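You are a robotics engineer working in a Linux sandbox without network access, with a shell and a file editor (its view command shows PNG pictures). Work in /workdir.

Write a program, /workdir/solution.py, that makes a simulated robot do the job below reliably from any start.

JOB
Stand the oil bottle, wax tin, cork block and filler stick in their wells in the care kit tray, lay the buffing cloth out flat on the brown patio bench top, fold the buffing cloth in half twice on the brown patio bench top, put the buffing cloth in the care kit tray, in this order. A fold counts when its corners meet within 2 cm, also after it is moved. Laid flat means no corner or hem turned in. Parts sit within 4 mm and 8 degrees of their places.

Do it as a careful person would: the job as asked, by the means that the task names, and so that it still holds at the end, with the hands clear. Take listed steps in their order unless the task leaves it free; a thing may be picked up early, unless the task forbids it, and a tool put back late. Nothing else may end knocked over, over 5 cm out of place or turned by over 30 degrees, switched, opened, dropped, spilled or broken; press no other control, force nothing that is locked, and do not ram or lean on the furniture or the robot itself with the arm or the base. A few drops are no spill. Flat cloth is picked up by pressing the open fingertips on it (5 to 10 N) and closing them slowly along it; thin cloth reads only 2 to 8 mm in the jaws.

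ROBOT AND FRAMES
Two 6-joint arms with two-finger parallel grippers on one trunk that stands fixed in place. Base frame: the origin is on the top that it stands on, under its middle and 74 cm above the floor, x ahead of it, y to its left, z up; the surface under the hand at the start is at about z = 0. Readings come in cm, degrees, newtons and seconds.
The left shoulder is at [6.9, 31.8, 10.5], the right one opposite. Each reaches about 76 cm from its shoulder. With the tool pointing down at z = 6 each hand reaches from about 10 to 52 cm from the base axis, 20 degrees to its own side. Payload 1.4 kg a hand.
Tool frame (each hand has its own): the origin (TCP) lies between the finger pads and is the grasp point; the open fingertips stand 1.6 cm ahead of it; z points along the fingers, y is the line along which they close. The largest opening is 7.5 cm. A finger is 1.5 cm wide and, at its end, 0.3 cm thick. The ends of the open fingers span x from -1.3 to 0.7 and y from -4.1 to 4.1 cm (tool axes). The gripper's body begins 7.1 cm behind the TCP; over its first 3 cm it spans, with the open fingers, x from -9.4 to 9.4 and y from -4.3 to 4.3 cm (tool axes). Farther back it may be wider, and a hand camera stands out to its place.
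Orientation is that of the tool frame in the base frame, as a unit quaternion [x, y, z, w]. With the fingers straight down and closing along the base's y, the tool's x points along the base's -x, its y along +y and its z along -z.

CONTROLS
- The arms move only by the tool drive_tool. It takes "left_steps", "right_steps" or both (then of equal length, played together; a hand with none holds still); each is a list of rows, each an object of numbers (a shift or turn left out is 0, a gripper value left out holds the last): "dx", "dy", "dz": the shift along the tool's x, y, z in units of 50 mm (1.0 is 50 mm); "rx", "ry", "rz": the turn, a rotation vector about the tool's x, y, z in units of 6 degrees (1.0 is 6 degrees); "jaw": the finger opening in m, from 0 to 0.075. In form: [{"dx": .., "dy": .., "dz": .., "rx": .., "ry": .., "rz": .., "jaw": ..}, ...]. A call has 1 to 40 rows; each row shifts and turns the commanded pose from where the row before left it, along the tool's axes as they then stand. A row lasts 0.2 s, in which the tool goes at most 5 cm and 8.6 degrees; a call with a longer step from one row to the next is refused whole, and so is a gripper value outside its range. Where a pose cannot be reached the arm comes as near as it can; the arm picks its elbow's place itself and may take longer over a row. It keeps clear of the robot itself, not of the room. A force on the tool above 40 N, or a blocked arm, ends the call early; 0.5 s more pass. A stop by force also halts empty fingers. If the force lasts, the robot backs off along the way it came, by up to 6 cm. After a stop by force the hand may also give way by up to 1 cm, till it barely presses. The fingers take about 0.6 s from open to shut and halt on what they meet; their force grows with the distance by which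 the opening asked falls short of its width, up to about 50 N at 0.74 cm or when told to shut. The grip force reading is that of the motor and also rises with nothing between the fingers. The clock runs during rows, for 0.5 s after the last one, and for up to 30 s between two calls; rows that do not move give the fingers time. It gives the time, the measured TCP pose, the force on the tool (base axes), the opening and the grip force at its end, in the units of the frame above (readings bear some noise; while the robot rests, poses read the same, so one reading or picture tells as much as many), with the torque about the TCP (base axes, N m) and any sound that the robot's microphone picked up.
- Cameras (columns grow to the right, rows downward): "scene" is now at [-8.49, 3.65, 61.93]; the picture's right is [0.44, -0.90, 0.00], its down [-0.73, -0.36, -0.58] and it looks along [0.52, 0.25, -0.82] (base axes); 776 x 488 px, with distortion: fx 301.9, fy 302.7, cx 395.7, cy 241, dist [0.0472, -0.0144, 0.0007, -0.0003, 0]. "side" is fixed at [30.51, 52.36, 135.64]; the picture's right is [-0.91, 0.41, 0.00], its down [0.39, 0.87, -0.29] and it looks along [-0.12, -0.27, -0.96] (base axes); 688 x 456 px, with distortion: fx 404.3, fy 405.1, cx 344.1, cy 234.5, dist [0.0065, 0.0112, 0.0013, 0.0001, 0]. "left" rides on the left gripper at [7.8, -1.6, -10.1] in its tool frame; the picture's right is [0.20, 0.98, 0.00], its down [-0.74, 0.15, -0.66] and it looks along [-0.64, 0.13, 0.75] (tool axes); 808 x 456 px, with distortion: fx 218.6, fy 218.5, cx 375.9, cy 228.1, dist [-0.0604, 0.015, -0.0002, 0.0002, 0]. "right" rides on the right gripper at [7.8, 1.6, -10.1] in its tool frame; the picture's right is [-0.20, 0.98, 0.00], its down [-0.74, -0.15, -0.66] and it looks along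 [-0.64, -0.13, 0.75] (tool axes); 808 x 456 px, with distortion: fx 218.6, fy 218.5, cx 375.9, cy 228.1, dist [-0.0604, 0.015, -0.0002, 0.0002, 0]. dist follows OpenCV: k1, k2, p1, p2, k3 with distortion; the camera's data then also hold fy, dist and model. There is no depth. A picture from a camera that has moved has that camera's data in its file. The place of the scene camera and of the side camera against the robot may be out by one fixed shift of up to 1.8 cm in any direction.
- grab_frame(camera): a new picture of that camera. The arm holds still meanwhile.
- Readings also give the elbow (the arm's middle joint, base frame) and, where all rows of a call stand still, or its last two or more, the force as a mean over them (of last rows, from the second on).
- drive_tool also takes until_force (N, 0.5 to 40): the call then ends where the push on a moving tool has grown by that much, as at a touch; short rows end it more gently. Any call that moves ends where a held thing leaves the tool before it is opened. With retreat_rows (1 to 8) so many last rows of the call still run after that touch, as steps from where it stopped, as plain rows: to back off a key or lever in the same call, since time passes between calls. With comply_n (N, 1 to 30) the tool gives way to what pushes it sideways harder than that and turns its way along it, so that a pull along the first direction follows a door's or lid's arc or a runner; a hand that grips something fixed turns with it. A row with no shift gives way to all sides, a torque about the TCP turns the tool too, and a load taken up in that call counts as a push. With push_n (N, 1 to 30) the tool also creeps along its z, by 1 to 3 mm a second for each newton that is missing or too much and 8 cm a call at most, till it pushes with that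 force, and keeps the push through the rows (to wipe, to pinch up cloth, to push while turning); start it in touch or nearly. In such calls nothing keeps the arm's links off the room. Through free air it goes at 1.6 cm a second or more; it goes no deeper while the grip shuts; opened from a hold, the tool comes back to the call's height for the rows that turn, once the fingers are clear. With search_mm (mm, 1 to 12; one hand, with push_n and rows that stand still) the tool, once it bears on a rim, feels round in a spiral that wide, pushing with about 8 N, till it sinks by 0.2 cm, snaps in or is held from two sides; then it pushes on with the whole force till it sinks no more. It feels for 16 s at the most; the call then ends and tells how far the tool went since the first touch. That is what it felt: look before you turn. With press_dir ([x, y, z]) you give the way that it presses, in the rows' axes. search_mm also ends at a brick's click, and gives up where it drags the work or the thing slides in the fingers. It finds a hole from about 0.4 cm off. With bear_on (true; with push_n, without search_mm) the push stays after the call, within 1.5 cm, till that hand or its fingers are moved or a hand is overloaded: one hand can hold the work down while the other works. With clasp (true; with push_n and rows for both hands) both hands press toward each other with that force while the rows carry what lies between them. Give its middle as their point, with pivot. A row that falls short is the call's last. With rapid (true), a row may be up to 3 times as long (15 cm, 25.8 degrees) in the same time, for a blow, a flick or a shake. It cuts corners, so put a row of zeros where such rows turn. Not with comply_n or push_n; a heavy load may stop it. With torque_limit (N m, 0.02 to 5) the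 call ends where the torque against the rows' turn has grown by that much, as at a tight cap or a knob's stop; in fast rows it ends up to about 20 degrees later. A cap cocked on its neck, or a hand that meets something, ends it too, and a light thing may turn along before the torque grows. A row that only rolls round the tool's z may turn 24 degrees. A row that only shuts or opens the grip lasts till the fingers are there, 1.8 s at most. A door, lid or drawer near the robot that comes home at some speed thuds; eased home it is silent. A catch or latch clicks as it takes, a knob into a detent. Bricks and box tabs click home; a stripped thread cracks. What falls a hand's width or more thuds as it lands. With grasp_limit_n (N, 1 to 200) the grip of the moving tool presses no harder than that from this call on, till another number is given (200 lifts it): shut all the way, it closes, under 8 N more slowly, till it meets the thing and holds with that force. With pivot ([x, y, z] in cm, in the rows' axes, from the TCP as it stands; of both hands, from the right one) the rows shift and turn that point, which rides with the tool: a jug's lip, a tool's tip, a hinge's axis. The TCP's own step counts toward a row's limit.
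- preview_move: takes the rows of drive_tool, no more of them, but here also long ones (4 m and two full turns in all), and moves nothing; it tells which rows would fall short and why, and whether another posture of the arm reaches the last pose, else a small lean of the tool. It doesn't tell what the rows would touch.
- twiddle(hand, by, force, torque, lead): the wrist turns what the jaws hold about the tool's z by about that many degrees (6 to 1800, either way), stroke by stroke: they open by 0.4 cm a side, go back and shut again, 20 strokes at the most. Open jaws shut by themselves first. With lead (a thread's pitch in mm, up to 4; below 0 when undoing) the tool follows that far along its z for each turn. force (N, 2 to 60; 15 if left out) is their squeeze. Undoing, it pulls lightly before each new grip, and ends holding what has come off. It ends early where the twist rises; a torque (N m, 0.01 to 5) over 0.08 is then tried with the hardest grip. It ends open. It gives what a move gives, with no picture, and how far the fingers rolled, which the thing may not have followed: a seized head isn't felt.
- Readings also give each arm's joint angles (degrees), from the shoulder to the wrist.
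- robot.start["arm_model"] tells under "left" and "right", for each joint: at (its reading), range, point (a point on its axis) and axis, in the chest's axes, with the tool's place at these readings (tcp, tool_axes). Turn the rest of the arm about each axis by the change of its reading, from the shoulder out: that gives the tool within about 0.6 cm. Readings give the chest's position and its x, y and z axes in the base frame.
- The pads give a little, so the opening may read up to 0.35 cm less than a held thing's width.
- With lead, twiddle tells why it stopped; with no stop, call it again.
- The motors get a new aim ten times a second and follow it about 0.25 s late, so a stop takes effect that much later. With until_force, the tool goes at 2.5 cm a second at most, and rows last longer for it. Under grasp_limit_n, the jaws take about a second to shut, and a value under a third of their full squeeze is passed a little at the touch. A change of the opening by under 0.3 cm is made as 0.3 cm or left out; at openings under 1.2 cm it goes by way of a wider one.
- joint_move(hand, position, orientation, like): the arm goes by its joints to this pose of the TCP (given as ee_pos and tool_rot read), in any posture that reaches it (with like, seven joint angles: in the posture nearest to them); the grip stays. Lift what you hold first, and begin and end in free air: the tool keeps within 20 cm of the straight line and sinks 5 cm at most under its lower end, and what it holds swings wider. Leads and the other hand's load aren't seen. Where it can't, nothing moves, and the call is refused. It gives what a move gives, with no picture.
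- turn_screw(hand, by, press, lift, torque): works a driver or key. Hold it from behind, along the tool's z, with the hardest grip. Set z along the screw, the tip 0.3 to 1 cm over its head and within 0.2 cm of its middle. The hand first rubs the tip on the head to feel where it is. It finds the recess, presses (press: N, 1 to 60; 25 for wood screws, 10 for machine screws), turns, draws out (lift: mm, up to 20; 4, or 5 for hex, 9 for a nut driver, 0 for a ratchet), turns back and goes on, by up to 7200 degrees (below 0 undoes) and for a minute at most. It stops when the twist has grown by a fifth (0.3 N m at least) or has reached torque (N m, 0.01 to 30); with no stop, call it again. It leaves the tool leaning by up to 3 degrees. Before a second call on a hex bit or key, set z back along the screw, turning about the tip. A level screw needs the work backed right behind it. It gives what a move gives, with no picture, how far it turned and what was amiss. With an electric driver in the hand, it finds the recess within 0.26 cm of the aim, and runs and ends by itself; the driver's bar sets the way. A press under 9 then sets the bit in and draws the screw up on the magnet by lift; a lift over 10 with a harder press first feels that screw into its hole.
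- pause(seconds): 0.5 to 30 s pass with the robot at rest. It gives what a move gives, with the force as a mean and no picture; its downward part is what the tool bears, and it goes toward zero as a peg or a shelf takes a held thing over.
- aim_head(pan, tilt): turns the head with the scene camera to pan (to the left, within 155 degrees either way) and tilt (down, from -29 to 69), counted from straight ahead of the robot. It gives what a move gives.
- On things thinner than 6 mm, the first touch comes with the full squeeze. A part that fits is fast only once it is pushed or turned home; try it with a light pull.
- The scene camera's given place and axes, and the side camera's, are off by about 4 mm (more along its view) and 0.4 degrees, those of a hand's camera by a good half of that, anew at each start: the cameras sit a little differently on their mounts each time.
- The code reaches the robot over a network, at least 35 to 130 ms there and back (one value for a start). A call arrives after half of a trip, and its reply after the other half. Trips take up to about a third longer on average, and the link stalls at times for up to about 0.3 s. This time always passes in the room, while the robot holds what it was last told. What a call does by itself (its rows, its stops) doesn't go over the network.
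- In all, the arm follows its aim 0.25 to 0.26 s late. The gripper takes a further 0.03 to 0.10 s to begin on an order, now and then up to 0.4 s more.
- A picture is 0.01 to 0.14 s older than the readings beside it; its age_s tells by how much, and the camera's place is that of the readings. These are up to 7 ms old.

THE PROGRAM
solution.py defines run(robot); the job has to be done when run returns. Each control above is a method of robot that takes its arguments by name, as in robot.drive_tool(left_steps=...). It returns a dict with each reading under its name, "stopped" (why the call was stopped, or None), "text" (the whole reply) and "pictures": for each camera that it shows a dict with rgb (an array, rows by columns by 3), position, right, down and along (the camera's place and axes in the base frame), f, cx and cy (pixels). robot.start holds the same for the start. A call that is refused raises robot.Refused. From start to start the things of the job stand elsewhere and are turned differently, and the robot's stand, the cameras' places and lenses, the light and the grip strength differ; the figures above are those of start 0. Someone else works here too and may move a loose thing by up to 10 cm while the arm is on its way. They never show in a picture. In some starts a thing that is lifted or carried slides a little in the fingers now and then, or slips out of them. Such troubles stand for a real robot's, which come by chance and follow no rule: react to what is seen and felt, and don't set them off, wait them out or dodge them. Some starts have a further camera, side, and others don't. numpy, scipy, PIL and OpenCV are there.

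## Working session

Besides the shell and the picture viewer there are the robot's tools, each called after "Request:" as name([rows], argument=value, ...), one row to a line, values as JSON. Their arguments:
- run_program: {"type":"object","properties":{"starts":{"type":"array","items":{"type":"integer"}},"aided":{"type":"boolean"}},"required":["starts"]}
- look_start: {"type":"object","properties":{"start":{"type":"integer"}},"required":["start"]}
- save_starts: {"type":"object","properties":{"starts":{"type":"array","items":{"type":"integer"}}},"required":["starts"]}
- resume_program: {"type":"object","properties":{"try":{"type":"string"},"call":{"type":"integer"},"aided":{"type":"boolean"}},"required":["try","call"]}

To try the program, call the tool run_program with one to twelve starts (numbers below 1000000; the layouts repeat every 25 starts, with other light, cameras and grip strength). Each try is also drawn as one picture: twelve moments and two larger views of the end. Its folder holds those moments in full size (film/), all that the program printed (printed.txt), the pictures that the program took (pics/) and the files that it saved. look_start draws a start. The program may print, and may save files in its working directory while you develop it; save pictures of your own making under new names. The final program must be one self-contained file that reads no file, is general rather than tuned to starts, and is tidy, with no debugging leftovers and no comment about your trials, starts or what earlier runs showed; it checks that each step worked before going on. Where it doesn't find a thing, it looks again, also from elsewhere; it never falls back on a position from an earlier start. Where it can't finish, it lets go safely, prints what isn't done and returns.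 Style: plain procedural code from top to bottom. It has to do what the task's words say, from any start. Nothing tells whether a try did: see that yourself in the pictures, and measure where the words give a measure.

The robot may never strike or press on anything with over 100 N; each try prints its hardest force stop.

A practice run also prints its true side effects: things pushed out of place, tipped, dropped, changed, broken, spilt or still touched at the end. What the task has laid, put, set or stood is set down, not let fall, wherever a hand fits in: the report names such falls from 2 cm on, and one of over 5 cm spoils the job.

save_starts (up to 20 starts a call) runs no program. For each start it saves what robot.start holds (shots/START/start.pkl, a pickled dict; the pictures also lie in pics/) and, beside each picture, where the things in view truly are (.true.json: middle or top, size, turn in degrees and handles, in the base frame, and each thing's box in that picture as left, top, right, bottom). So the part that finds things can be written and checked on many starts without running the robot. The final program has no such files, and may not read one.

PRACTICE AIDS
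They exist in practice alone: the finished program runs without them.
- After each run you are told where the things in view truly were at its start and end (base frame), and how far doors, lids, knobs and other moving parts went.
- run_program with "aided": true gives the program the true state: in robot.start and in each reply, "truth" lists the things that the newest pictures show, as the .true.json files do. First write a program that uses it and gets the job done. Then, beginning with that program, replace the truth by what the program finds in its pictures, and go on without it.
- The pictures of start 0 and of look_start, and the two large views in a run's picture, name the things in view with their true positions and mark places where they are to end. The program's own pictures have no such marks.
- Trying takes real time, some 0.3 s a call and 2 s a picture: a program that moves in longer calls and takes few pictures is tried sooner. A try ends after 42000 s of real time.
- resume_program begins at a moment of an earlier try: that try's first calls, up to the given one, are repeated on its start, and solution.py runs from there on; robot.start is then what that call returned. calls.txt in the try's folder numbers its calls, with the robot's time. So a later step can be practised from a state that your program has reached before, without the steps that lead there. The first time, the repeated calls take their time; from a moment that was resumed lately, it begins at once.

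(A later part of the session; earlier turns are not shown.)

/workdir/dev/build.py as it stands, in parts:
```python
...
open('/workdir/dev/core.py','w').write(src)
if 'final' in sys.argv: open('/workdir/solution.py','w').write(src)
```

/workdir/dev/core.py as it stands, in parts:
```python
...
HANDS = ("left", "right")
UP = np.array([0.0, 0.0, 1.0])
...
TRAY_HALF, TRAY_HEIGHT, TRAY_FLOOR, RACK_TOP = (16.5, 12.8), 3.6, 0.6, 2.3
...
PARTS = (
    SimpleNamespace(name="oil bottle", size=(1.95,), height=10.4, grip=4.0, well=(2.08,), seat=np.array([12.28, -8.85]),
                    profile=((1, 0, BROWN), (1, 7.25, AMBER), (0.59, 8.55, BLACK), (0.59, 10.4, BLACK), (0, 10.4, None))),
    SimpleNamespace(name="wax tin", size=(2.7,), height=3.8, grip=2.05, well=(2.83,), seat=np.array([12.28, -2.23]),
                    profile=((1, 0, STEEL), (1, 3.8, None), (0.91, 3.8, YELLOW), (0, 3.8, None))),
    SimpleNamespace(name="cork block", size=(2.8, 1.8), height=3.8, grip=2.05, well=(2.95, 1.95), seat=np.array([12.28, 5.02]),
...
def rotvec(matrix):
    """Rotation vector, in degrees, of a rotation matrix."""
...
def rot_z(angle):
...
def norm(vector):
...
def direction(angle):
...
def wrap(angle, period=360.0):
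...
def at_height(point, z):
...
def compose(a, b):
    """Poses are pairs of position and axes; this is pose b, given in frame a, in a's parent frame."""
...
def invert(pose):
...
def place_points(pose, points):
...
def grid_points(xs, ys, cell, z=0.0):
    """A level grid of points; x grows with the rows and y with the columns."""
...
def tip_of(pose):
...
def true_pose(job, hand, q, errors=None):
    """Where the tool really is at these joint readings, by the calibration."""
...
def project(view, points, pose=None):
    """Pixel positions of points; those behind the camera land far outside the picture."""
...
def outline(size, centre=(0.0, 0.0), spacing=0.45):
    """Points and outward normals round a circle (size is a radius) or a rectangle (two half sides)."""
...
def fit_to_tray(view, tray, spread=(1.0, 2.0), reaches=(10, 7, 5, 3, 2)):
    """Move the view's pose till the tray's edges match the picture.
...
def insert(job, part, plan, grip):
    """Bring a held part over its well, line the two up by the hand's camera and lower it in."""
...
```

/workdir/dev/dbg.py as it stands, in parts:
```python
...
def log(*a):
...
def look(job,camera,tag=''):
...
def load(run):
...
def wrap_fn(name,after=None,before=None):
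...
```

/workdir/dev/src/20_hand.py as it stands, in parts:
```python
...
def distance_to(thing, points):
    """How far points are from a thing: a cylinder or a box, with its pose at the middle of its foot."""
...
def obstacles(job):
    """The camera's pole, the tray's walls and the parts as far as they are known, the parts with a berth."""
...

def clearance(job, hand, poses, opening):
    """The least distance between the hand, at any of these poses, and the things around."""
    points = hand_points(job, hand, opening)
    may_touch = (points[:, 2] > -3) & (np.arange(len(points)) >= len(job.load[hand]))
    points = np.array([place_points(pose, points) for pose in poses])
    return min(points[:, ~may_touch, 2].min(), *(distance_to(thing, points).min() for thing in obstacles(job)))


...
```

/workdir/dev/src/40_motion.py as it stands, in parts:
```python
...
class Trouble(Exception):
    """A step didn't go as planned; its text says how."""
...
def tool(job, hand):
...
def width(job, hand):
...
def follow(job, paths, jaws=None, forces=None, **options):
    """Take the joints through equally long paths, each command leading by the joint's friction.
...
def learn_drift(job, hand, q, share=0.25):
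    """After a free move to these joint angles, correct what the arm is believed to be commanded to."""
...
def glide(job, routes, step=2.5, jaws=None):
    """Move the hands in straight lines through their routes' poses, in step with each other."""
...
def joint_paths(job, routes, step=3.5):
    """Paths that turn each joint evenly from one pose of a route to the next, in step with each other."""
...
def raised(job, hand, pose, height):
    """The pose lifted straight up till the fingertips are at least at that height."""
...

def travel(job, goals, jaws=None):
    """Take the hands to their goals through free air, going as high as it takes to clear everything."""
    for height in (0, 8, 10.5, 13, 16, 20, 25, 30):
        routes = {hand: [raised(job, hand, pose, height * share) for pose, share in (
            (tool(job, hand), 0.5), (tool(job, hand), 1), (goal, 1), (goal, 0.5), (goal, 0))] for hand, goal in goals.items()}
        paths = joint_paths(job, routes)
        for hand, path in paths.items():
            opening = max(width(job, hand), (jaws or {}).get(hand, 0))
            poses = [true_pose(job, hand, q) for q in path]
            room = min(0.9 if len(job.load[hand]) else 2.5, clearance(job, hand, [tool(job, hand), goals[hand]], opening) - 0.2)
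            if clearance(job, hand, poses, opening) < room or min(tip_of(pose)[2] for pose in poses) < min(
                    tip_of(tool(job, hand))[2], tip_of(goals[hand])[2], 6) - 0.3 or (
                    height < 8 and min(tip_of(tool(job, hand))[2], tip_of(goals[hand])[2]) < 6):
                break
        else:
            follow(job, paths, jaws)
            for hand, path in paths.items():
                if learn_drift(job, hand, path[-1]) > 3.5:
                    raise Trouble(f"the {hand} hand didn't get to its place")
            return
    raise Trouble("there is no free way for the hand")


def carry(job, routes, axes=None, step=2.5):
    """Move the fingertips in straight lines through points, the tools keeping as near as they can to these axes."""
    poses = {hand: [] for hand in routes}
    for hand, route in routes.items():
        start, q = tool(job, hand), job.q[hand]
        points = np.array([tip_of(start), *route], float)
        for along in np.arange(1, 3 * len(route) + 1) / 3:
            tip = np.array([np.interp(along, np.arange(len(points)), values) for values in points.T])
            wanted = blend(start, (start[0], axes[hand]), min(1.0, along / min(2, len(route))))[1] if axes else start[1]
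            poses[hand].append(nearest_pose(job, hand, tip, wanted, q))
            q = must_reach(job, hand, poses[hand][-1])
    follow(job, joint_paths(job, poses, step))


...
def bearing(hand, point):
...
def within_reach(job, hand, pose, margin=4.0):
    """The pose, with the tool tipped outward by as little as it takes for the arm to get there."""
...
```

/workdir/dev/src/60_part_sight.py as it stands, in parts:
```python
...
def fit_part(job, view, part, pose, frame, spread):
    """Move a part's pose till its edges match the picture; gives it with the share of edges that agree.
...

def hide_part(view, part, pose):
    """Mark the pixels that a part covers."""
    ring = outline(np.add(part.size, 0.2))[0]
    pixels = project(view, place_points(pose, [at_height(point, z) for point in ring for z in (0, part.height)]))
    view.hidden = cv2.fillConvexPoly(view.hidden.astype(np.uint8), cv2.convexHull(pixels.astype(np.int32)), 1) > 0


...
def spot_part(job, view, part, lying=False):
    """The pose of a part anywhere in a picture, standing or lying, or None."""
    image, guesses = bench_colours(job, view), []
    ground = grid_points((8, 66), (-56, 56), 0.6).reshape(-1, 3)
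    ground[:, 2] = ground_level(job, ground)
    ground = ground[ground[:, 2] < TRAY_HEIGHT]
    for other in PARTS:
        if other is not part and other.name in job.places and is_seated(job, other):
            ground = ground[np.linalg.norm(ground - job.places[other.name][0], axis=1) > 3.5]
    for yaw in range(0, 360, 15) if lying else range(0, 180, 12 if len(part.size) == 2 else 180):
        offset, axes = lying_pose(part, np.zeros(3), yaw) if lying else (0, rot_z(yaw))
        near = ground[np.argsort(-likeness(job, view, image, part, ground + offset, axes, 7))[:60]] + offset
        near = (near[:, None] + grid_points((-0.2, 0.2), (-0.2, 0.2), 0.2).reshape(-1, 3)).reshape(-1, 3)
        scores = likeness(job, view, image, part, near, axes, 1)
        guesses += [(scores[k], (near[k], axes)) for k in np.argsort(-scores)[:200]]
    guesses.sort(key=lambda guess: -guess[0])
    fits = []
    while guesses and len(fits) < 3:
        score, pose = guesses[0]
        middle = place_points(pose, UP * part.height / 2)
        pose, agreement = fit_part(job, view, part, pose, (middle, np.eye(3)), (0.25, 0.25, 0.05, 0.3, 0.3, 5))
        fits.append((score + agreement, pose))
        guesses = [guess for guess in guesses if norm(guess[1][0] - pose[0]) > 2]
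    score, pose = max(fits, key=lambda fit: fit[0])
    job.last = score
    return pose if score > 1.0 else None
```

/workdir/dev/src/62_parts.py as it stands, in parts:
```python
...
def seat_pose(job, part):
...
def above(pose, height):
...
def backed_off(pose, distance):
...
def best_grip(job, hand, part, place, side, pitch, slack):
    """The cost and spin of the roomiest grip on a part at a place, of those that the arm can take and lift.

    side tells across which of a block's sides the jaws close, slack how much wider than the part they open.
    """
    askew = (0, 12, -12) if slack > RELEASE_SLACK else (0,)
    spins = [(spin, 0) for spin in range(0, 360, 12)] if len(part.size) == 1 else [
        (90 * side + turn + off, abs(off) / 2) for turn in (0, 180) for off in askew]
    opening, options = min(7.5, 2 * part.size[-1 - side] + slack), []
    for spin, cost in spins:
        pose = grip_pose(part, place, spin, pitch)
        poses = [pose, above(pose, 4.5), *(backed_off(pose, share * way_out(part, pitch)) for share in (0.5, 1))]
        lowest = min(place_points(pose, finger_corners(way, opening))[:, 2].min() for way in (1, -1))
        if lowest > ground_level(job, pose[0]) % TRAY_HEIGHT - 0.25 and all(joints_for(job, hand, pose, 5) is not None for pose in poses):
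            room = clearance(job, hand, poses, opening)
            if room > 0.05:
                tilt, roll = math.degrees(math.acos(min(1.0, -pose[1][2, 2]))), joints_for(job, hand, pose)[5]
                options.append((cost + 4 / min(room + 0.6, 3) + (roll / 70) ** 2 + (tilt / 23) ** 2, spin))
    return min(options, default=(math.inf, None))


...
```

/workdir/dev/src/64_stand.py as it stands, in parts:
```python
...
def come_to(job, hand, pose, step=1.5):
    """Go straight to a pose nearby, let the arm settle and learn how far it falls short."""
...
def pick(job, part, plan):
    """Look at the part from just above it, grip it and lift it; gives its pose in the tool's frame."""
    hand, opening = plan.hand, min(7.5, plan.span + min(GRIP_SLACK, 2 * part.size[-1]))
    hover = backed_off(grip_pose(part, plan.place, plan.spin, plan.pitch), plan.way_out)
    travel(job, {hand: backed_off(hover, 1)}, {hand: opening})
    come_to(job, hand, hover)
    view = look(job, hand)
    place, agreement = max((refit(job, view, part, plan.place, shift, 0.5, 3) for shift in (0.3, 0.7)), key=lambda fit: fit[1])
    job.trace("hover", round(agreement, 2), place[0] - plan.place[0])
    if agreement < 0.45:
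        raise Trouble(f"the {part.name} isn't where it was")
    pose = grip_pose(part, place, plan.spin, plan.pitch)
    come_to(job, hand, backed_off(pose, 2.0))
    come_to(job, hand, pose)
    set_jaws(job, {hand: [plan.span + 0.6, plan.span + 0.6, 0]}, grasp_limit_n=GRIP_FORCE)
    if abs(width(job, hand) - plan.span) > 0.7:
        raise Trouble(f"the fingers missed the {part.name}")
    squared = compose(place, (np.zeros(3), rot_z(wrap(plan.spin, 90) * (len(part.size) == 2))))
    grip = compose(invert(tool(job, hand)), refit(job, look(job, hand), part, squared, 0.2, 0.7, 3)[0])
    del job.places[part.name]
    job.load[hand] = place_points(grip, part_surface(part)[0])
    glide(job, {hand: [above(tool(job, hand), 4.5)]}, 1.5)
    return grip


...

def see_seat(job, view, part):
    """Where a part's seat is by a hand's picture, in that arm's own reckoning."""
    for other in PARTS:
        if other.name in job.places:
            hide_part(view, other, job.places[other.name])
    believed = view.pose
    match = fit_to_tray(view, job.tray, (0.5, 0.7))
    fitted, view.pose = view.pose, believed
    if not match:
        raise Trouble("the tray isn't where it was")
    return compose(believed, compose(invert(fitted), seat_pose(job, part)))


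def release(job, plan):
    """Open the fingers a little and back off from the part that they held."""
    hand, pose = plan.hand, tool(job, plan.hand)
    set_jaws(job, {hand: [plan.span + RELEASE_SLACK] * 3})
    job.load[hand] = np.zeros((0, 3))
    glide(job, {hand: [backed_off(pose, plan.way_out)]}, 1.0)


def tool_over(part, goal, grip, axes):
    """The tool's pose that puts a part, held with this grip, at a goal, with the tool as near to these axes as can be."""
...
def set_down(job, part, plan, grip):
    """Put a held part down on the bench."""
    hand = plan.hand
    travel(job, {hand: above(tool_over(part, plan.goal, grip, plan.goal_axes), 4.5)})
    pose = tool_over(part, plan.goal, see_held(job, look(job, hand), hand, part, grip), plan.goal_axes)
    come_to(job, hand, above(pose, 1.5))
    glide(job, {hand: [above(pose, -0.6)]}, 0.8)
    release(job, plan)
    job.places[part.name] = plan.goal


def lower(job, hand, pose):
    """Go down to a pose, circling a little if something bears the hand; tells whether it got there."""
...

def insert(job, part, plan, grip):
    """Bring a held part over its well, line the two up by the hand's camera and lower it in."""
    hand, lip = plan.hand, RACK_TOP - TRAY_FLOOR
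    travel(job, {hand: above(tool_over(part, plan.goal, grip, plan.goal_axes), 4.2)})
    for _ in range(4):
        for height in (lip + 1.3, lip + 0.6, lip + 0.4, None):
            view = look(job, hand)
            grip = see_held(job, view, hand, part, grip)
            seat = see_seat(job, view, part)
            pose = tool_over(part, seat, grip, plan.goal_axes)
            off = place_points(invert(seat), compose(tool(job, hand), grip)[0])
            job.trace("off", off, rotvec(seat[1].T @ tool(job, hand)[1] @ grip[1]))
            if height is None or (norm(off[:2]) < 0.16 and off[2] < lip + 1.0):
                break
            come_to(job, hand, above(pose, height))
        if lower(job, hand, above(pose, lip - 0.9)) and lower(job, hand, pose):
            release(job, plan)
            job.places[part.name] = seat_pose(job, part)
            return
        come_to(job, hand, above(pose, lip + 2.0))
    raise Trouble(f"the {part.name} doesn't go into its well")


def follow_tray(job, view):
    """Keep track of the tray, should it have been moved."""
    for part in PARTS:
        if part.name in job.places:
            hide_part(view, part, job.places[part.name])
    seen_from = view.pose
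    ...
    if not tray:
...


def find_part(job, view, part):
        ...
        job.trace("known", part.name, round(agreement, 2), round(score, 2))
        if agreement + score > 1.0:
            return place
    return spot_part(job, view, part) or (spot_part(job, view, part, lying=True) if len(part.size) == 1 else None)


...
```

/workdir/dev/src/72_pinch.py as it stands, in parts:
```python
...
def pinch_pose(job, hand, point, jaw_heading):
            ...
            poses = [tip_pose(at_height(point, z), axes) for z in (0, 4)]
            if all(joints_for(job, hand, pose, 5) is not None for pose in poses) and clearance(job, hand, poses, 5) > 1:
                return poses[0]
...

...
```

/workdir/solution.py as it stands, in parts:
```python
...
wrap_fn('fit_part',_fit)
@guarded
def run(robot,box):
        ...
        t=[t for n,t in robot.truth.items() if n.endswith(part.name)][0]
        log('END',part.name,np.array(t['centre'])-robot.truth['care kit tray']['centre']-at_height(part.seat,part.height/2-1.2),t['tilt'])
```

View /workdir/runs/030_start14/film.png

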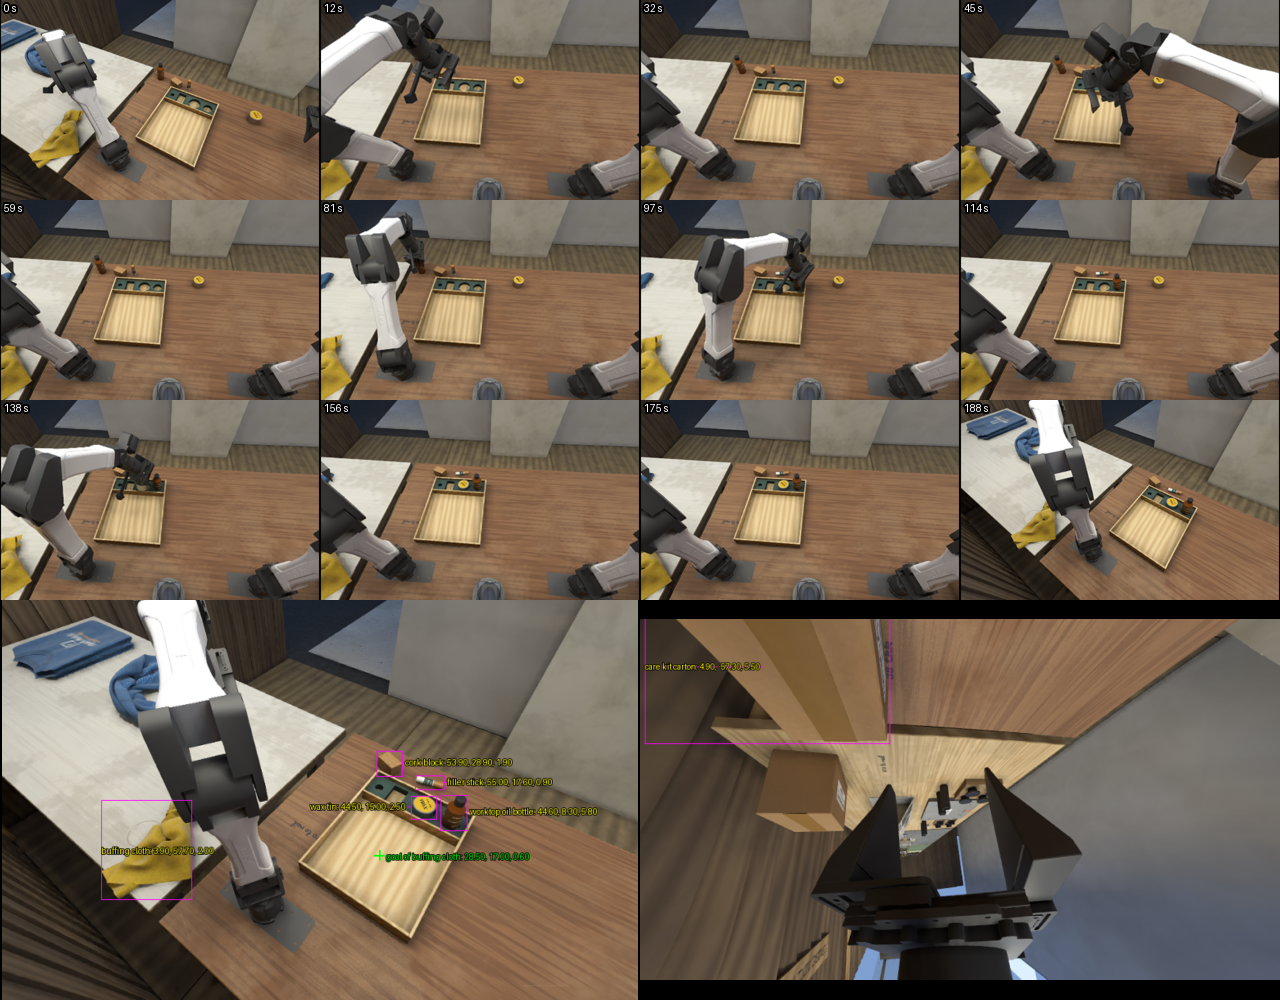

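```bash
cd /workdir; python3 dev/showp.py 030_start0:0,1,2,3,4,5; python3 - <<'E'
import sys; sys.path.insert(0,'/workdir/dev')
from dbg import *
job,V=load('030_start0')
for v in [v for v in V if v.cam in HANDS and getattr(v,'fits',None)][:8]:
    t=v.truth['worktop oil bottle']; print(t['centre'],t['tilt'],t['foot_top_z'],[ (place_points(f[1],UP*5.2).round(2), f[1][1][:,2].round(3)) for f in v.fits])
print(job.tray)
E
```

```text
[53.2, 29.5, 5.2] 0 [0.0, 10.4] [(array([53.08, 29.99,  5.09]), array([-0., -0.,  1.])), (array([53.09, 30.  ,  5.06]), array([-0., -0.,  1.]))]
[53.2, 29.7, 5.2] 0 [0.0, 10.4] [(array([53.2, 29.9,  5.2]), array([-0.,  0.,  1.]))]
[44.8, 8.2, 8.8] 2 [3.6, 14.1] [(array([44.86,  8.17,  9.11]), array([ 0.03, -0.01,  1.  ])), (array([44.44,  8.47,  9.21]), array([ 0.04, -0.02,  1.  ])), (array([44.85,  8.18,  9.  ]), array([ 0.13, -0.08,  0.99]))]
[45.2, 7.8, 8.6] 2 [3.3, 13.9] [(array([45.1 ,  8.13,  8.94]), array([-0.01,  0.02,  1.  ])), (array([45.07,  8.15,  8.95]), array([-0.01,  0.02,  1.  ])), (array([45.09,  8.14,  8.96]), array([-0.01,  0.03,  1.  ]))]
[45.5, 7.9, 8.2] 2 [2.9, 13.5] [(array([45.31,  8.19,  8.45]), array([-0.01,  0.02,  1.  ])), (array([45.3 ,  8.2 ,  8.48]), array([-0.02,  0.03,  1.  ])), (array([45.2 ,  8.26,  8.27]), array([ 0.08, -0.04,  1.  ]))]
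[45.3, 7.8, 9.8] 2 [4.5, 15.1] [(array([45.11,  8.19, 10.09]), array([-0.01,  0.02,  1.  ])), (array([45.06,  8.22, 10.09]), array([-0.01,  0.02,  1.  ])), (array([45.09,  8.2 , 10.07]), array([-0.  ,  0.01,  1.  ]))]
[45.3, 7.9, 8.7] 2 [3.5, 14.0] [(array([45.15,  8.23,  8.99]), array([-0.  ,  0.02,  1.  ])), (array([45.08,  8.27,  8.99]), array([0.01, 0.01, 1.  ])), (array([45.11,  8.25,  8.95]), array([0.01, 0.01, 1.  ]))]
[45.6, 7.8, 8.1] 2 [2.8, 13.4] [(array([45.45,  8.13,  8.4 ]), array([-0.01,  0.02,  1.  ])), (array([45.45,  8.14,  8.43]), array([-0.02,  0.03,  1.  ])), (array([45.47,  8.13,  8.45]), array([-0.03,  0.04,  1.  ]))]
(array([32.69, 16.94,  0.  ]), array([[ 1., -0.,  0.],
       [ 0.,  1.,  0.],
       [ 0.,  0.,  1.]]))
```

View /workdir/dev/m1.png

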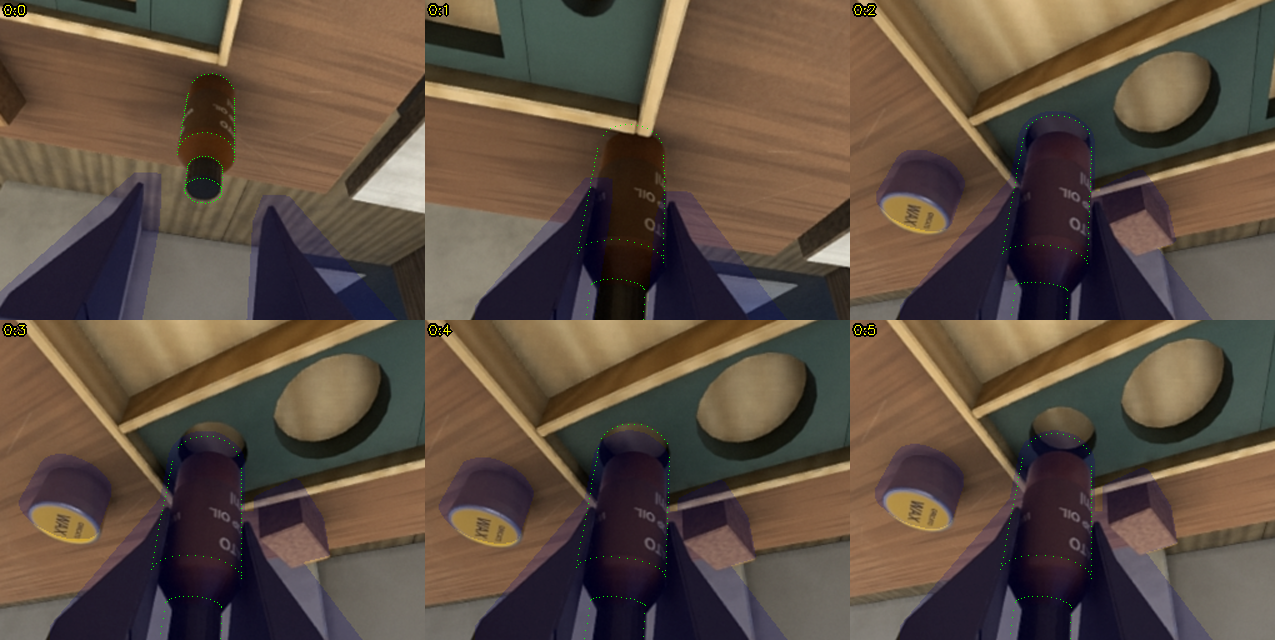

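```bash
cd /workdir; python3 - <<'E'
import re
def sub(f,a,b,n=1):
    s=open(f).read(); assert s.count(a)>=1,(f,a); open(f,'w').write(s.replace(a,b))
sub('dev/src/20_hand.py','''def clearance(job, hand, poses, opening):
    """The least distance between the hand, at any of these poses, and the things around."""''','''def clearance(job, hand, poses, opening):
    """The least distance between the hand and the things around, for each of these poses."""''')
sub('dev/src/20_hand.py','''    return min(points[:, ~may_touch, 2].min(), *(distance_to(thing, points).min() for thing in obstacles(job)))''',
'''    return np.min([points[:, ~may_touch, 2].min(1)] + [distance_to(thing, points).min(1) for thing in obstacles(job)], axis=0)''')
sub('dev/src/62_parts.py','room = clearance(job, hand, poses, opening)','room = clearance(job, hand, poses, opening).min()')
sub('dev/src/72_pinch.py','clearance(job, hand, poses, 5) > 1','clearance(job, hand, poses, 5).min() > 1')
s=open('dev/src/40_motion.py').read()
a=s.index('def travel('); b=s.index('def carry(')
s=s[:a]+'''def spare_room(job, hand, path, opening):
    """By how much a path clears everything beyond the berth that is wanted; that is less near its two ends."""
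    poses = [true_pose(job, hand, q) for q in (job.q[hand], *path)]
    tips, room = np.array([tip_of(pose) for pose in poses]), clearance(job, hand, poses, opening)
    spare = []
    for values, wanted in ((room, 2.5), (tips[:, 2], 6.0)):
        allowed = [values[end] - 0.3 + 0.4 * np.linalg.norm(tips[:, :2] - tips[end, :2], axis=1) for end in (0, -1)]
        spare.append((values - np.minimum(wanted, np.min(allowed, axis=0))).min())
    return min(spare)


def travel(job, goals, jaws=None):
    """Take the hands to their goals through free air, going as high as it takes to clear everything."""
    options = []
    for height in (0, 8, 10.5, 13, 16, 20, 25, 30):
        paths = joint_paths(job, {hand: [raised(job, hand, pose, height * share) for pose, share in (
            (tool(job, hand), 0.5), (tool(job, hand), 1), (goal, 1), (goal, 0.5), (goal, 0))] for hand, goal in goals.items()})
        options.append((min(spare_room(job, hand, path, max(width(job, hand), (jaws or {}).get(hand, 0)))
                            for hand, path in paths.items()), paths))
        if options[-1][0] >= 0:
            break
    spare, paths = max(options, key=lambda option: option[0])
    if spare < -1.2:
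        raise Trouble("there is no free way for the hand")
    follow(job, paths, jaws)
    for hand, path in paths.items():
        if learn_drift(job, hand, path[-1]) > 3.5:
            raise Trouble(f"the {hand} hand didn't get to its place")


'''+s[b:]
open('dev/src/40_motion.py','w').write(s)
sub('dev/src/60_part_sight.py','''def hide_part(view, part, pose):
    """Mark the pixels that a part covers."""
    ring = outline(np.add(part.size, 0.2))[0]
    pixels = project(view, place_points(pose, [at_height(point, z) for point in ring for z in (0, part.height)]))
''','''def part_hull(part):
    """Points all round a part, in its own frame."""
    ring = outline(np.add(part.size, 0.2), spacing=1.0)[0]
    return np.array([at_height(point, z) for point in ring for z in np.linspace(0, part.height, 4)])


def hide_part(view, part, pose):
    """Mark the pixels that a part covers."""
    pixels = project(view, place_points(pose, part_hull(part)))
''')
sub('dev/src/60_part_sight.py','grid_points((8, 66), (-56, 56), 0.6)','grid_points((16, 64), (-50, 54), 0.6)')
s=open('dev/src/64_stand.py').read()
a=s.index('    squared = compose(place'); b=s.index('def see_seat(')
s=s[:a]+'''    grip = compose(invert(tool(job, hand)), (place[0], place[1] @ rot_z(wrap(plan.spin, 90) * (len(part.size) == 2))))
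    grip[0][1] = 0
    del job.places[part.name]
    job.load[hand] = place_points(grip, part_hull(part))
    glide(job, {hand: [above(tool(job, hand), 4.5)]}, 1.5)
    return see_held(job, hand, part, grip)


def see_held(job, hand, part, grip):
    """The pose of a held part in the tool's frame: near to what it was, unless it has clearly slid or swung."""
    view, frame = look(job, hand), tool(job, hand)
    fits = [(*fit_part(job, view, part, compose(frame, grip), backed_off(frame, -0.5), spread), doubt) for spread, doubt in (
        ((0.15, 0.1, 0.1, 0.6, 0.8, 1), 0), ((0.6, 0.1, 0.6, 0.6, 2, 1), 0.15), ((0.2, 0.1, 0.2, 0.6, 12, 1), 0.15))]
    pose, agreement, _ = max(fits, key=lambda fit: fit[1] - fit[2])
    job.trace("held", np.array([fit[1] for fit in fits]), place_points(invert(frame), pose[0]) - grip[0], rotvec(frame[1].T @ pose[1] @ grip[1].T))
    if agreement < 0.3 or width(job, hand) < part.size[-1]:
        raise Trouble(f"the {part.name} doesn't show between the fingers")
    grip = compose(invert(frame), pose)
    job.load[hand] = place_points(grip, part_hull(part))
    return grip


'''+s[b:]
a=s.index('def see_seat('); b=s.index('def release(')
s=s[:a]+'''def see_seat(job, hand, part, grip):
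    """Where a held part's seat is by the hand's camera, in that arm's own reckoning."""
    view = look(job, hand)
    hide_part(view, part, compose(tool(job, hand), grip))
    for other in PARTS:
        if other.name in job.places:
            hide_part(view, other, job.places[other.name])
    believed = view.pose
    if not fit_to_tray(view, job.tray, (0.5, 0.7)):
        raise Trouble("the tray isn't where it was")
    return compose(believed, compose(invert(view.pose), seat_pose(job, part)))


'''+s[b:]
s=s.replace('see_held(job, look(job, hand), hand, part, grip)','see_held(job, hand, part, grip)').replace("plan.goal_axes), 4.5)})\n    pose = tool_over","plan.goal_axes), 5)})\n    pose = tool_over")
a=s.index('def insert('); b=s.index('def follow_tray(')
s=s[:a]+'''def insert(job, part, plan, grip):
    """Bring a held part over its well, line the two up by the hand's camera and lower it in."""
    hand, lip = plan.hand, RACK_TOP - TRAY_FLOOR
    for short in (12, 16, 8, 14):
        # The grip is checked short of the well, whose rim could be taken for the part's foot.
        position, axes = above(tool_over(part, plan.goal, grip, plan.goal_axes), 6)
        travel(job, {hand: within_reach(job, hand, (position - at_height(short * direction(bearing(hand, position)), 0), axes))})
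        grip = see_held(job, hand, part, grip)
        travel(job, {hand: above(tool_over(part, plan.goal, grip, plan.goal_axes), 5)})
        for height in (lip + 1.6, lip + 0.7, lip + 0.5, None):
            seat = see_seat(job, hand, part, grip)
            pose = tool_over(part, seat, grip, plan.goal_axes)
            off = place_points(invert(seat), compose(tool(job, hand), grip)[0])
            job.trace("off", off, rotvec(seat[1].T @ tool(job, hand)[1] @ grip[1]))
            if height is None or (norm(off[:2]) < 0.16 and off[2] < lip + 1.0):
                break
            come_to(job, hand, above(pose, height))
        if lower(job, hand, above(pose, lip - 0.9)) and lower(job, hand, pose):
            release(job, plan)
            job.places[part.name] = seat_pose(job, part)
            return
        glide(job, {hand: [above(pose, 5)]}, 1.5)
    raise Trouble(f"the {part.name} doesn't go into its well")


'''+s[b:]
s=s.replace("if agreement + score > 1.0:","if agreement > 0.45 and score > 0.15:").replace("if len(part.size) == 1 else None)","if part.height > 3 * part.size[0] else None)")
open('dev/src/64_stand.py','w').write(s)
sub('solution.py',"robot.truth['care kit tray']['centre']-at_height(part.seat,part.height/2-1.2)","at_height(robot.truth['care kit tray'].get('top',[0,0]),0)-at_height(part.seat+(3.93,0),part.height/2+.6)")
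E
python3 dev/build.py; python3 -c "
import sys; sys.path.insert(0,'/workdir/dev')
from dbg import *
job,V=load('030_start0'); print(V[-1].truth['care kit tray']); print(V[0].truth.keys()); print(V[-1].truth.get('care kit carton'))"
```

```text
{'name': 'care kit tray', 'top': [28.5, 17.0, 0.6], 'size': [24.0, 23.6], 'yaw': -90.0}
dict_keys(['worktop oil bottle', 'wax tin', 'cork block', 'filler stick', 'buffing cloth', 'brown patio bench top', 'care kit tray', 'care kit carton'])
{'name': 'care kit carton', 'centre': [4.5, -61.0, 5.5], 'size': [20.0, 13.0, 11.0], 'yaw': 96.0, 'tilt': 0, 'foot_top_z': [0.0, 11.0]}
```

```bash
cd /workdir; python3 - <<'E'
s=open('solution.py').read()
s=s.replace("@guarded","""G={}
def _held(r,job,hand,part,grip): G['g']=(hand,part,r)
wrap_fn('see_held',_held)
def _rel(job,plan):
    try: log(' at bottom:'); see_held(job,*G['g'])
    except Trouble as t: log('  ',t)
wrap_fn('release',before=_rel)
@guarded""")
open('solution.py','w').write(s)
E
```

```text
(no output)
```

Request:
run_program(starts=[4,14,0,10,11,15,17,18], aided=true)

```text
start 4: the program ran to its end; ended at 138 s after 86 calls; force stops 0; side effects: none; picture: runs/031_start4/film.png
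truly, at the start (base frame, cm): worktop oil bottle middle [46.5, -9.8, 5.2], turned 160.0 degrees; wax tin middle [53.8, 25.9, 1.9], turned -67.0 degrees; cork block middle [53.7, 37.6, 1.9], turned -82.0 degrees; filler stick middle [37.2, 40.2, 3.4], turned 32.0 degrees; buffing cloth middle [5.6, 63.0, 1.8], its own corners [[18.3, 65.6, 0.3], [6.0, 67.8, 0.1], [-6.3, 68.9, 0.1], [0.5, 50.2, 0.1]], 23% lying open; brown patio bench top top [27.0, -15.0, 0.0], turned -90.0 degrees; care kit tray top [28.6, 17.0, 0.6], turned -90.0 degrees; care kit tray middle [32.5, 17.0, 1.8], turned 90.0 degrees
truly, at the end (base frame, cm): worktop oil bottle middle [44.7, 8.3, 5.8], turned -176.0 degrees; wax tin middle [44.2, 22.0, 4.3], turned -90.0 degrees; cork block middle [53.7, 37.6, 1.9], turned -82.0 degrees; filler stick middle [37.2, 40.2, 3.4], turned 32.0 degrees; buffing cloth middle [5.6, 63.0, 1.8], its own corners [[18.3, 65.6, 0.3], [6.0, 67.8, 0.1], [-6.3, 68.9, 0.1], [0.5, 50.2, 0.1]], 23% lying open; brown patio bench top top [27.0, -15.0, 0.0], turned -90.0 degrees; care kit tray top [28.6, 17.0, 0.6], turned -90.0 degrees; care kit carton middle [4.5, -61.0, 5.5], turned 96.0 degrees

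start 14: the program ran to its end; ended at 365 s after 242 calls; force stops 0; side effects: none; picture: runs/031_start14/film.png
truly, at the start (base frame, cm): worktop oil bottle middle [55.1, 39.3, 5.2], turned -79.0 degrees; wax tin middle [50.0, -11.7, 1.9], turned -146.0 degrees; cork block middle [53.9, 28.9, 1.9], turned 158.0 degrees; filler stick middle [54.1, 21.7, 3.4], turned -180.0 degrees; buffing cloth middle [3.9, 57.7, 2.0], its own corners [[17.3, 60.3, 0.1], [4.2, 62.1, 0.1], [-8.4, 63.5, 0.1], [0.4, 49.6, 0.1]], 21% lying open; brown patio bench top top [27.0, -15.0, 0.0], turned -90.0 degrees; care kit tray top [28.6, 17.0, 0.6], turned -90.0 degrees
truly, at the end (base frame, cm): worktop oil bottle middle [44.6, 8.2, 5.8], turned -127.0 degrees; wax tin middle [44.7, 14.8, 2.5], turned -144.0 degrees; cork block middle [44.7, 21.9, 2.5], turned 90.0 degrees; filler stick middle [44.8, 26.9, 4.0], turned -168.0 degrees; buffing cloth middle [3.9, 57.7, 2.0], its own corners [[17.3, 60.3, 0.1], [4.2, 62.1, 0.1], [-8.4, 63.5, 0.1], [0.4, 49.6, 0.1]], 21% lying open; brown patio bench top top [27.0, -15.0, 0.0], turned -90.0 degrees; care kit tray top [28.6, 17.0, 0.6], turned -90.0 degrees; care kit carton middle [4.5, -61.0, 5.5], turned 96.0 degrees

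start 0: the program ran to its end; ended at 448 s after 312 calls; force stops 0; side effects: none; picture: runs/031_start0/film.png
truly, at the start (base frame, cm): worktop oil bottle middle [53.2, 29.5, 5.2], turned -67.0 degrees; wax tin middle [45.4, -4.7, 1.9], turned -56.0 degrees; cork block middle [54.7, 11.2, 1.9], turned -75.0 degrees; filler stick middle [42.1, 34.7, 3.4], turned 131.0 degrees; buffing cloth middle [10.1, 65.9, 2.1], its own corners [[22.6, 69.8, 0.1], [10.0, 71.5, 0.1], [-2.6, 70.9, 0.1], [6.6, 54.9, 0.1]], 23% lying open; brown patio bench top top [27.0, -15.0, 0.0], turned -90.0 degrees; care kit tray top [28.6, 17.0, 0.6], turned -90.0 degrees
truly, at the end (base frame, cm): worktop oil bottle middle [44.6, 8.3, 5.8], turned -102.0 degrees; wax tin middle [44.8, 14.8, 2.5], turned -68.0 degrees; cork block middle [44.8, 22.0, 2.5], turned 90.0 degrees; filler stick middle [44.7, 26.9, 4.0], turned 120.0 degrees; buffing cloth middle [10.1, 65.9, 2.1], its own corners [[22.6, 69.8, 0.1], [10.0, 71.5, 0.1], [-2.6, 70.9, 0.1], [6.6, 54.9, 0.1]], 23% lying open; brown patio bench top top [27.0, -15.0, 0.0], turned -90.0 degrees; care kit tray top [28.6, 17.0, 0.6], turned -90.0 degrees; care kit carton middle [4.5, -61.0, 5.5], turned 96.0 degrees

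start 10: the program ran to its end; ended at 372 s after 225 calls; force stops 0; side effects: none; picture: runs/031_start10/film.png
truly, at the start (base frame, cm): worktop oil bottle middle [50.5, 35.7, 5.2], turned 106.0 degrees; wax tin middle [56.0, -1.6, 1.9], turned 92.0 degrees; cork block middle [55.9, 16.3, 1.9], turned -67.0 degrees; filler stick middle [42.9, -7.3, 3.4], turned -99.0 degrees; buffing cloth middle [4.4, 58.5, 1.7], its own corners [[16.8, 63.7, 0.2], [4.3, 64.1, 0.1], [-8.8, 61.3, 0.0], [1.4, 50.6, 0.1]], 25% lying open; brown patio bench top top [27.0, -15.0, 0.0], turned -90.0 degrees; care kit tray top [28.6, 17.0, 0.6], turned -90.0 degrees; care kit tray middle [32.5, 17.0, 1.8], turned 90.0 degrees
truly, at the end (base frame, cm): worktop oil bottle middle [44.7, 8.1, 5.8], turned 46.0 degrees; wax tin middle [44.9, 14.7, 2.5], turned -143.0 degrees; cork block middle [44.8, 21.9, 2.5], turned -90.0 degrees; filler stick middle [44.8, 26.8, 4.0], turned -63.0 degrees; buffing cloth middle [4.4, 58.5, 1.7], its own corners [[16.8, 63.7, 0.2], [4.3, 64.1, 0.1], [-8.8, 61.3, 0.0], [1.4, 50.6, 0.1]], 25% lying open; brown patio bench top top [27.0, -15.0, 0.0], turned -90.0 degrees; care kit tray top [28.6, 17.0, 0.6], turned -90.0 degrees; care kit carton middle [4.5, -61.0, 5.5], turned 96.0 degrees

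start 11: the program ran to its end; ended at 370 s after 246 calls; force stops 0; side effects: none; picture: runs/031_start11/film.png
truly, at the start (base frame, cm): worktop oil bottle middle [55.0, 28.2, 5.2], turned 93.0 degrees; wax tin middle [56.5, 5.5, 1.9], turned 107.0 degrees; cork block middle [54.4, 16.1, 1.9], turned -52.0 degrees; filler stick middle [42.1, -14.8, 3.4], turned 15.0 degrees; buffing cloth middle [14.3, 58.5, 2.0], its own corners [[25.8, 61.0, 0.5], [13.6, 63.1, 0.1], [2.3, 62.5, 0.1], [9.6, 49.5, 0.1]], 21% lying open; brown patio bench top top [27.0, -20.0, 0.0], turned -90.0 degrees; care kit tray top [28.6, 12.0, 0.6], turned -90.0 degrees; care kit tray middle [32.5, 12.0, 1.8], turned 90.0 degrees
truly, at the end (base frame, cm): worktop oil bottle middle [44.8, 3.3, 5.8], turned 53.0 degrees; wax tin middle [44.6, 9.7, 2.5], turned 77.0 degrees; cork block middle [44.8, 16.9, 2.5], turned 90.0 degrees; filler stick middle [44.6, 21.9, 4.0], turned 25.0 degrees; buffing cloth middle [14.3, 58.5, 2.0], its own corners [[25.8, 61.0, 0.5], [13.6, 63.1, 0.1], [2.3, 62.5, 0.1], [9.6, 49.5, 0.1]], 21% lying open; brown patio bench top top [27.0, -20.0, 0.0], turned -90.0 degrees; care kit tray top [28.6, 12.0, 0.6], turned -90.0 degrees; care kit carton middle [4.5, -66.0, 5.5], turned 96.0 degrees

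start 15: the program ran to its end; ended at 268 s after 180 calls; force stops 0; side effects: none; picture: runs/031_start15/film.png
truly, at the start (base frame, cm): worktop oil bottle middle [53.3, 17.5, 5.2], turned 167.0 degrees; wax tin middle [60.2, 29.5, 1.9], turned -121.0 degrees; cork block middle [54.7, -10.0, 1.9], turned 130.0 degrees; filler stick middle [46.7, -6.7, 3.4], turned -79.0 degrees; buffing cloth middle [8.0, 64.9, 1.9], its own corners [[20.4, 67.6, 0.6], [8.2, 70.4, 0.1], [-4.0, 70.7, 0.1], [2.9, 55.6, 0.1]], 23% lying open; brown patio bench top top [27.0, -15.0, 0.0], turned -90.0 degrees; care kit tray top [28.6, 17.0, 0.6], turned -90.0 degrees; care kit tray middle [32.5, 17.0, 1.8], turned 90.0 degrees
truly, at the end (base frame, cm): worktop oil bottle middle [44.5, 8.1, 5.8], turned 144.0 degrees; wax tin middle [44.7, 14.6, 2.5], turned -169.0 degrees; cork block middle [44.7, 22.1, 2.5], turned -90.0 degrees; filler stick middle [44.6, 26.8, 4.0], turned -55.0 degrees; buffing cloth middle [8.0, 64.9, 1.9], its own corners [[20.4, 67.6, 0.6], [8.2, 70.4, 0.1], [-4.0, 70.7, 0.1], [2.9, 55.6, 0.1]], 23% lying open; brown patio bench top top [27.0, -15.0, 0.0], turned -90.0 degrees; care kit tray top [28.6, 17.0, 0.6], turned -90.0 degrees; care kit carton middle [4.5, -61.0, 5.5], turned 96.0 degrees

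start 17: the program ran to its end; ended at 126 s after 77 calls; force stops 0; side effects: none; picture: runs/031_start17/film.png
truly, at the start (base frame, cm): worktop oil bottle middle [53.0, 7.0, 5.2], turned 17.0 degrees; wax tin middle [49.4, -9.6, 1.9], turned -6.0 degrees; cork block middle [55.1, 34.9, 1.9], turned -23.0 degrees; filler stick middle [55.4, 12.6, 3.4], turned -171.0 degrees; buffing cloth middle [13.7, 58.0, 1.8], its own corners [[26.6, 61.2, 0.2], [13.4, 62.3, 0.1], [-0.1, 62.5, 0.1], [9.2, 49.5, 0.1]], 25% lying open; brown patio bench top top [27.0, -15.0, 0.0], turned -90.0 degrees; care kit tray top [28.6, 17.0, 0.6], turned -90.0 degrees; care kit tray middle [32.5, 17.0, 1.8], turned 90.0 degrees
truly, at the end (base frame, cm): worktop oil bottle middle [44.6, 8.1, 5.8], turned -55.0 degrees; wax tin middle [50.7, -9.2, 1.9], turned -3.0 degrees; cork block middle [55.1, 34.9, 1.9], turned -23.0 degrees; filler stick middle [55.4, 12.6, 3.4], turned -171.0 degrees; buffing cloth middle [13.7, 58.0, 1.8], its own corners [[26.6, 61.2, 0.2], [13.4, 62.3, 0.1], [-0.1, 62.5, 0.1], [9.2, 49.5, 0.1]], 25% lying open; brown patio bench top top [27.0, -15.0, 0.0], turned -90.0 degrees; care kit tray top [28.5, 17.0, 0.6], turned -90.0 degrees; care kit carton middle [4.5, -61.0, 5.5], turned 96.0 degrees; care kit tray middle [32.5, 17.0, 1.8], turned 90.0 degrees

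start 18: the program ran to its end; ended at 269 s after 193 calls; force stops 0; side effects: none; picture: runs/031_start18/film.png
truly, at the start (base frame, cm): worktop oil bottle middle [46.6, 41.5, 5.2], turned -126.0 degrees; wax tin middle [55.8, -4.1, 1.9], turned 173.0 degrees; cork block middle [55.3, 19.3, 1.9], turned 88.0 degrees; filler stick middle [54.3, 26.3, 3.4], turned -56.0 degrees; buffing cloth middle [11.4, 66.7, 2.1], its own corners [[24.1, 68.9, 0.2], [11.5, 72.3, 0.1], [2.1, 74.6, 0.1], [5.4, 58.4, 0.1]], 21% lying open; brown patio bench top top [27.0, -10.0, 0.0], turned -90.0 degrees; care kit tray top [28.6, 22.0, 0.6], turned -90.0 degrees; care kit tray middle [32.5, 22.0, 1.8], turned 90.0 degrees; care kit carton middle [4.5, -56.0, 5.5], turned 96.0 degrees
truly, at the end (base frame, cm): worktop oil bottle middle [44.6, 13.3, 5.8], turned 173.0 degrees; wax tin middle [44.6, 19.9, 2.5], turned 174.0 degrees; cork block middle [44.8, 27.1, 2.5], turned 90.0 degrees; filler stick middle [44.8, 31.9, 4.0], turned -57.0 degrees; buffing cloth middle [11.4, 66.7, 2.1], its own corners [[24.1, 68.9, 0.2], [11.5, 72.3, 0.1], [2.1, 74.6, 0.1], [5.4, 58.4, 0.1]], 21% lying open; brown patio bench top top [27.0, -10.0, 0.0], turned -90.0 degrees; care kit tray top [28.6, 22.0, 0.6], turned -90.0 degrees; care kit carton middle [4.5, -56.0, 5.5], turned 96.0 degrees; care kit tray middle [32.5, 22.0, 1.8], turned 90.0 degrees; unit leg carton middle [-10.5, -90.0, 8.0], turned 82.0 degrees
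```

```bash
cd /workdir/runs; for s in 4 17; do echo == $s; grep -v -E "^known|^tray" 031_start$s/log.txt | tail -32| cut -c1-180; done
```

```text
== 4
KEEP cal calls 36 t 57.1
plan oil bottle True right 6.2 28 24 3.9 [ 47.19 -10.14   0.  ] [-0.  0.  1.]
hover 0.69 [-0.33 -0.13 -0.36]
held [0.26 0.49 0.49] [ 0.15 -0.19 -0.37] [ 0.3   2.94 -0.28]
held [0.65 0.65 0.66] [-0.03 -0.06  0.01] [ 0.06 -0.06 -0.05]
off [0.08 0.06 5.09] [ 0.09  0.05 23.35]
off [0.04 0.02 3.07] [-0.48  0.45 23.44]
off [0.08 0.05 2.2 ] [-0.52  0.38 23.67]
down [ 0.02  0.   -0.72]
down [-0.08  0.23 -0.11]
 at bottom:
held [0.57 0.66 0.62] [ 0.04 -0.01 -0.01] [ 0.03 -0.06 -0.03]
DONE oil bottle 104.4 65
plan wax tin True left 8.9 24 0 5.4 [54.19 25.55  0.04] [-0. -0.  1.]
hover 0.65 [ 0.65  0.44 -0.25]
held [0.69 0.77 0.74] [-0.13 -0.02  0.  ] [ 0.08  0.11 -0.09]
STOPPED drive_tool stopped in row 7 (left hand): the held thing left the tool; the commanded pose is now the measured one
TROUBLE stopped in row 7 (left hand): the held thing left the tool; the commanded pose is now the measured one
FAILED Traceback (most recent call last):
  File "/workdir/dev/dbg.py", line 82, in run
    try: f(Spy(robot),box)
         ~^^^^^^^^^^^^^^^^
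  File "solution.py", line 18, in run
    stand_in_well(job,part); log('DONE',part.name,job.reading['time'],robot.calls)
    ~~~~~~~~~~~~~^^^^^^^^^^
  File "/workdir/dev/core.py", line 1343, in stand_in_well
    survey(job, part)
    ~~~~~~^^^^^^^^^^^
  File "/workdir/dev/core.py", line 1322, in survey
    raise Trouble(f"the {needed.name} isn't in sight")
core.Trouble: the wax tin isn't in sight

== 17
held [0.73 0.73 0.72] [ 0.02  0.01 -0.  ] [ 0.05  0.01 -0.07]
off [-0.35  0.59  4.36] [  0.79   1.56 -72.03]
off [ 0.12 -0.1   3.41] [  0.16   0.01 -72.02]
off [ 0.09 -0.13  2.65] [  0.19  -0.15 -71.81]
down [ 0.08  0.07 -0.01]
down [ 0.06 -0.13  0.05]
 at bottom:
held [0.78 0.71 0.76] [-0.01 -0.02  0.  ] [ 0.12 -0.04 -0.18]
DONE oil bottle 104.7 65
plan wax tin True left 9.2 32 312 5.4 [49.71 -9.55  0.02] [-0. -0.  1.]
hover 0.62 [ 0.51 -0.58  0.1 ]
TROUBLE the left hand can't reach [50.2 -9.8  7.7]
STOPPED drive_tool stopped in row 2 (left hand): the held thing left the tool; the commanded pose is now the measured one
FAILED ore.py", line 1357, in stand_in_well
    let_go_safely(job, plan)
    ~~~~~~~~~~~~~^^^^^^^^^^^
  File "/workdir/dev/core.py", line 1334, in let_go_safely
    travel(job, {hand: above(pose, 4.5)})
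    ~~~~~~^^^^^^^^^^^^^^^^^^^^^^^^^^^^^^^
  File "/workdir/dev/core.py", line 701, in travel
    follow(job, paths, jaws)
    ~~~~~~^^^^^^^^^^^^^^^^^^
  File "/workdir/dev/core.py", line 625, in follow
    send(job, commands, jaws, **options)
    ~~~~^^^^^^^^^^^^^^^^^^^^^^^^^^^^^^^^
  File "/workdir/dev/core.py", line 601, in send
    drive(job, {hand: rows[hand][first:first + 40] for hand in rows}, **options)
    ~~~~~^^^^^^^^^^^^^^^^^^^^^^^^^^^^^^^^^^^^^^^^^^^^^^^^^^^^^^^^^^^^^^^^^^^^^^^
  File "/workdir/dev/core.py", line 582, in drive
    raise Trouble(job.reading["stopped"])
core.Trouble: stopped in row 2 (left hand): the held thing left the tool; the commanded pose is now the measured one
```

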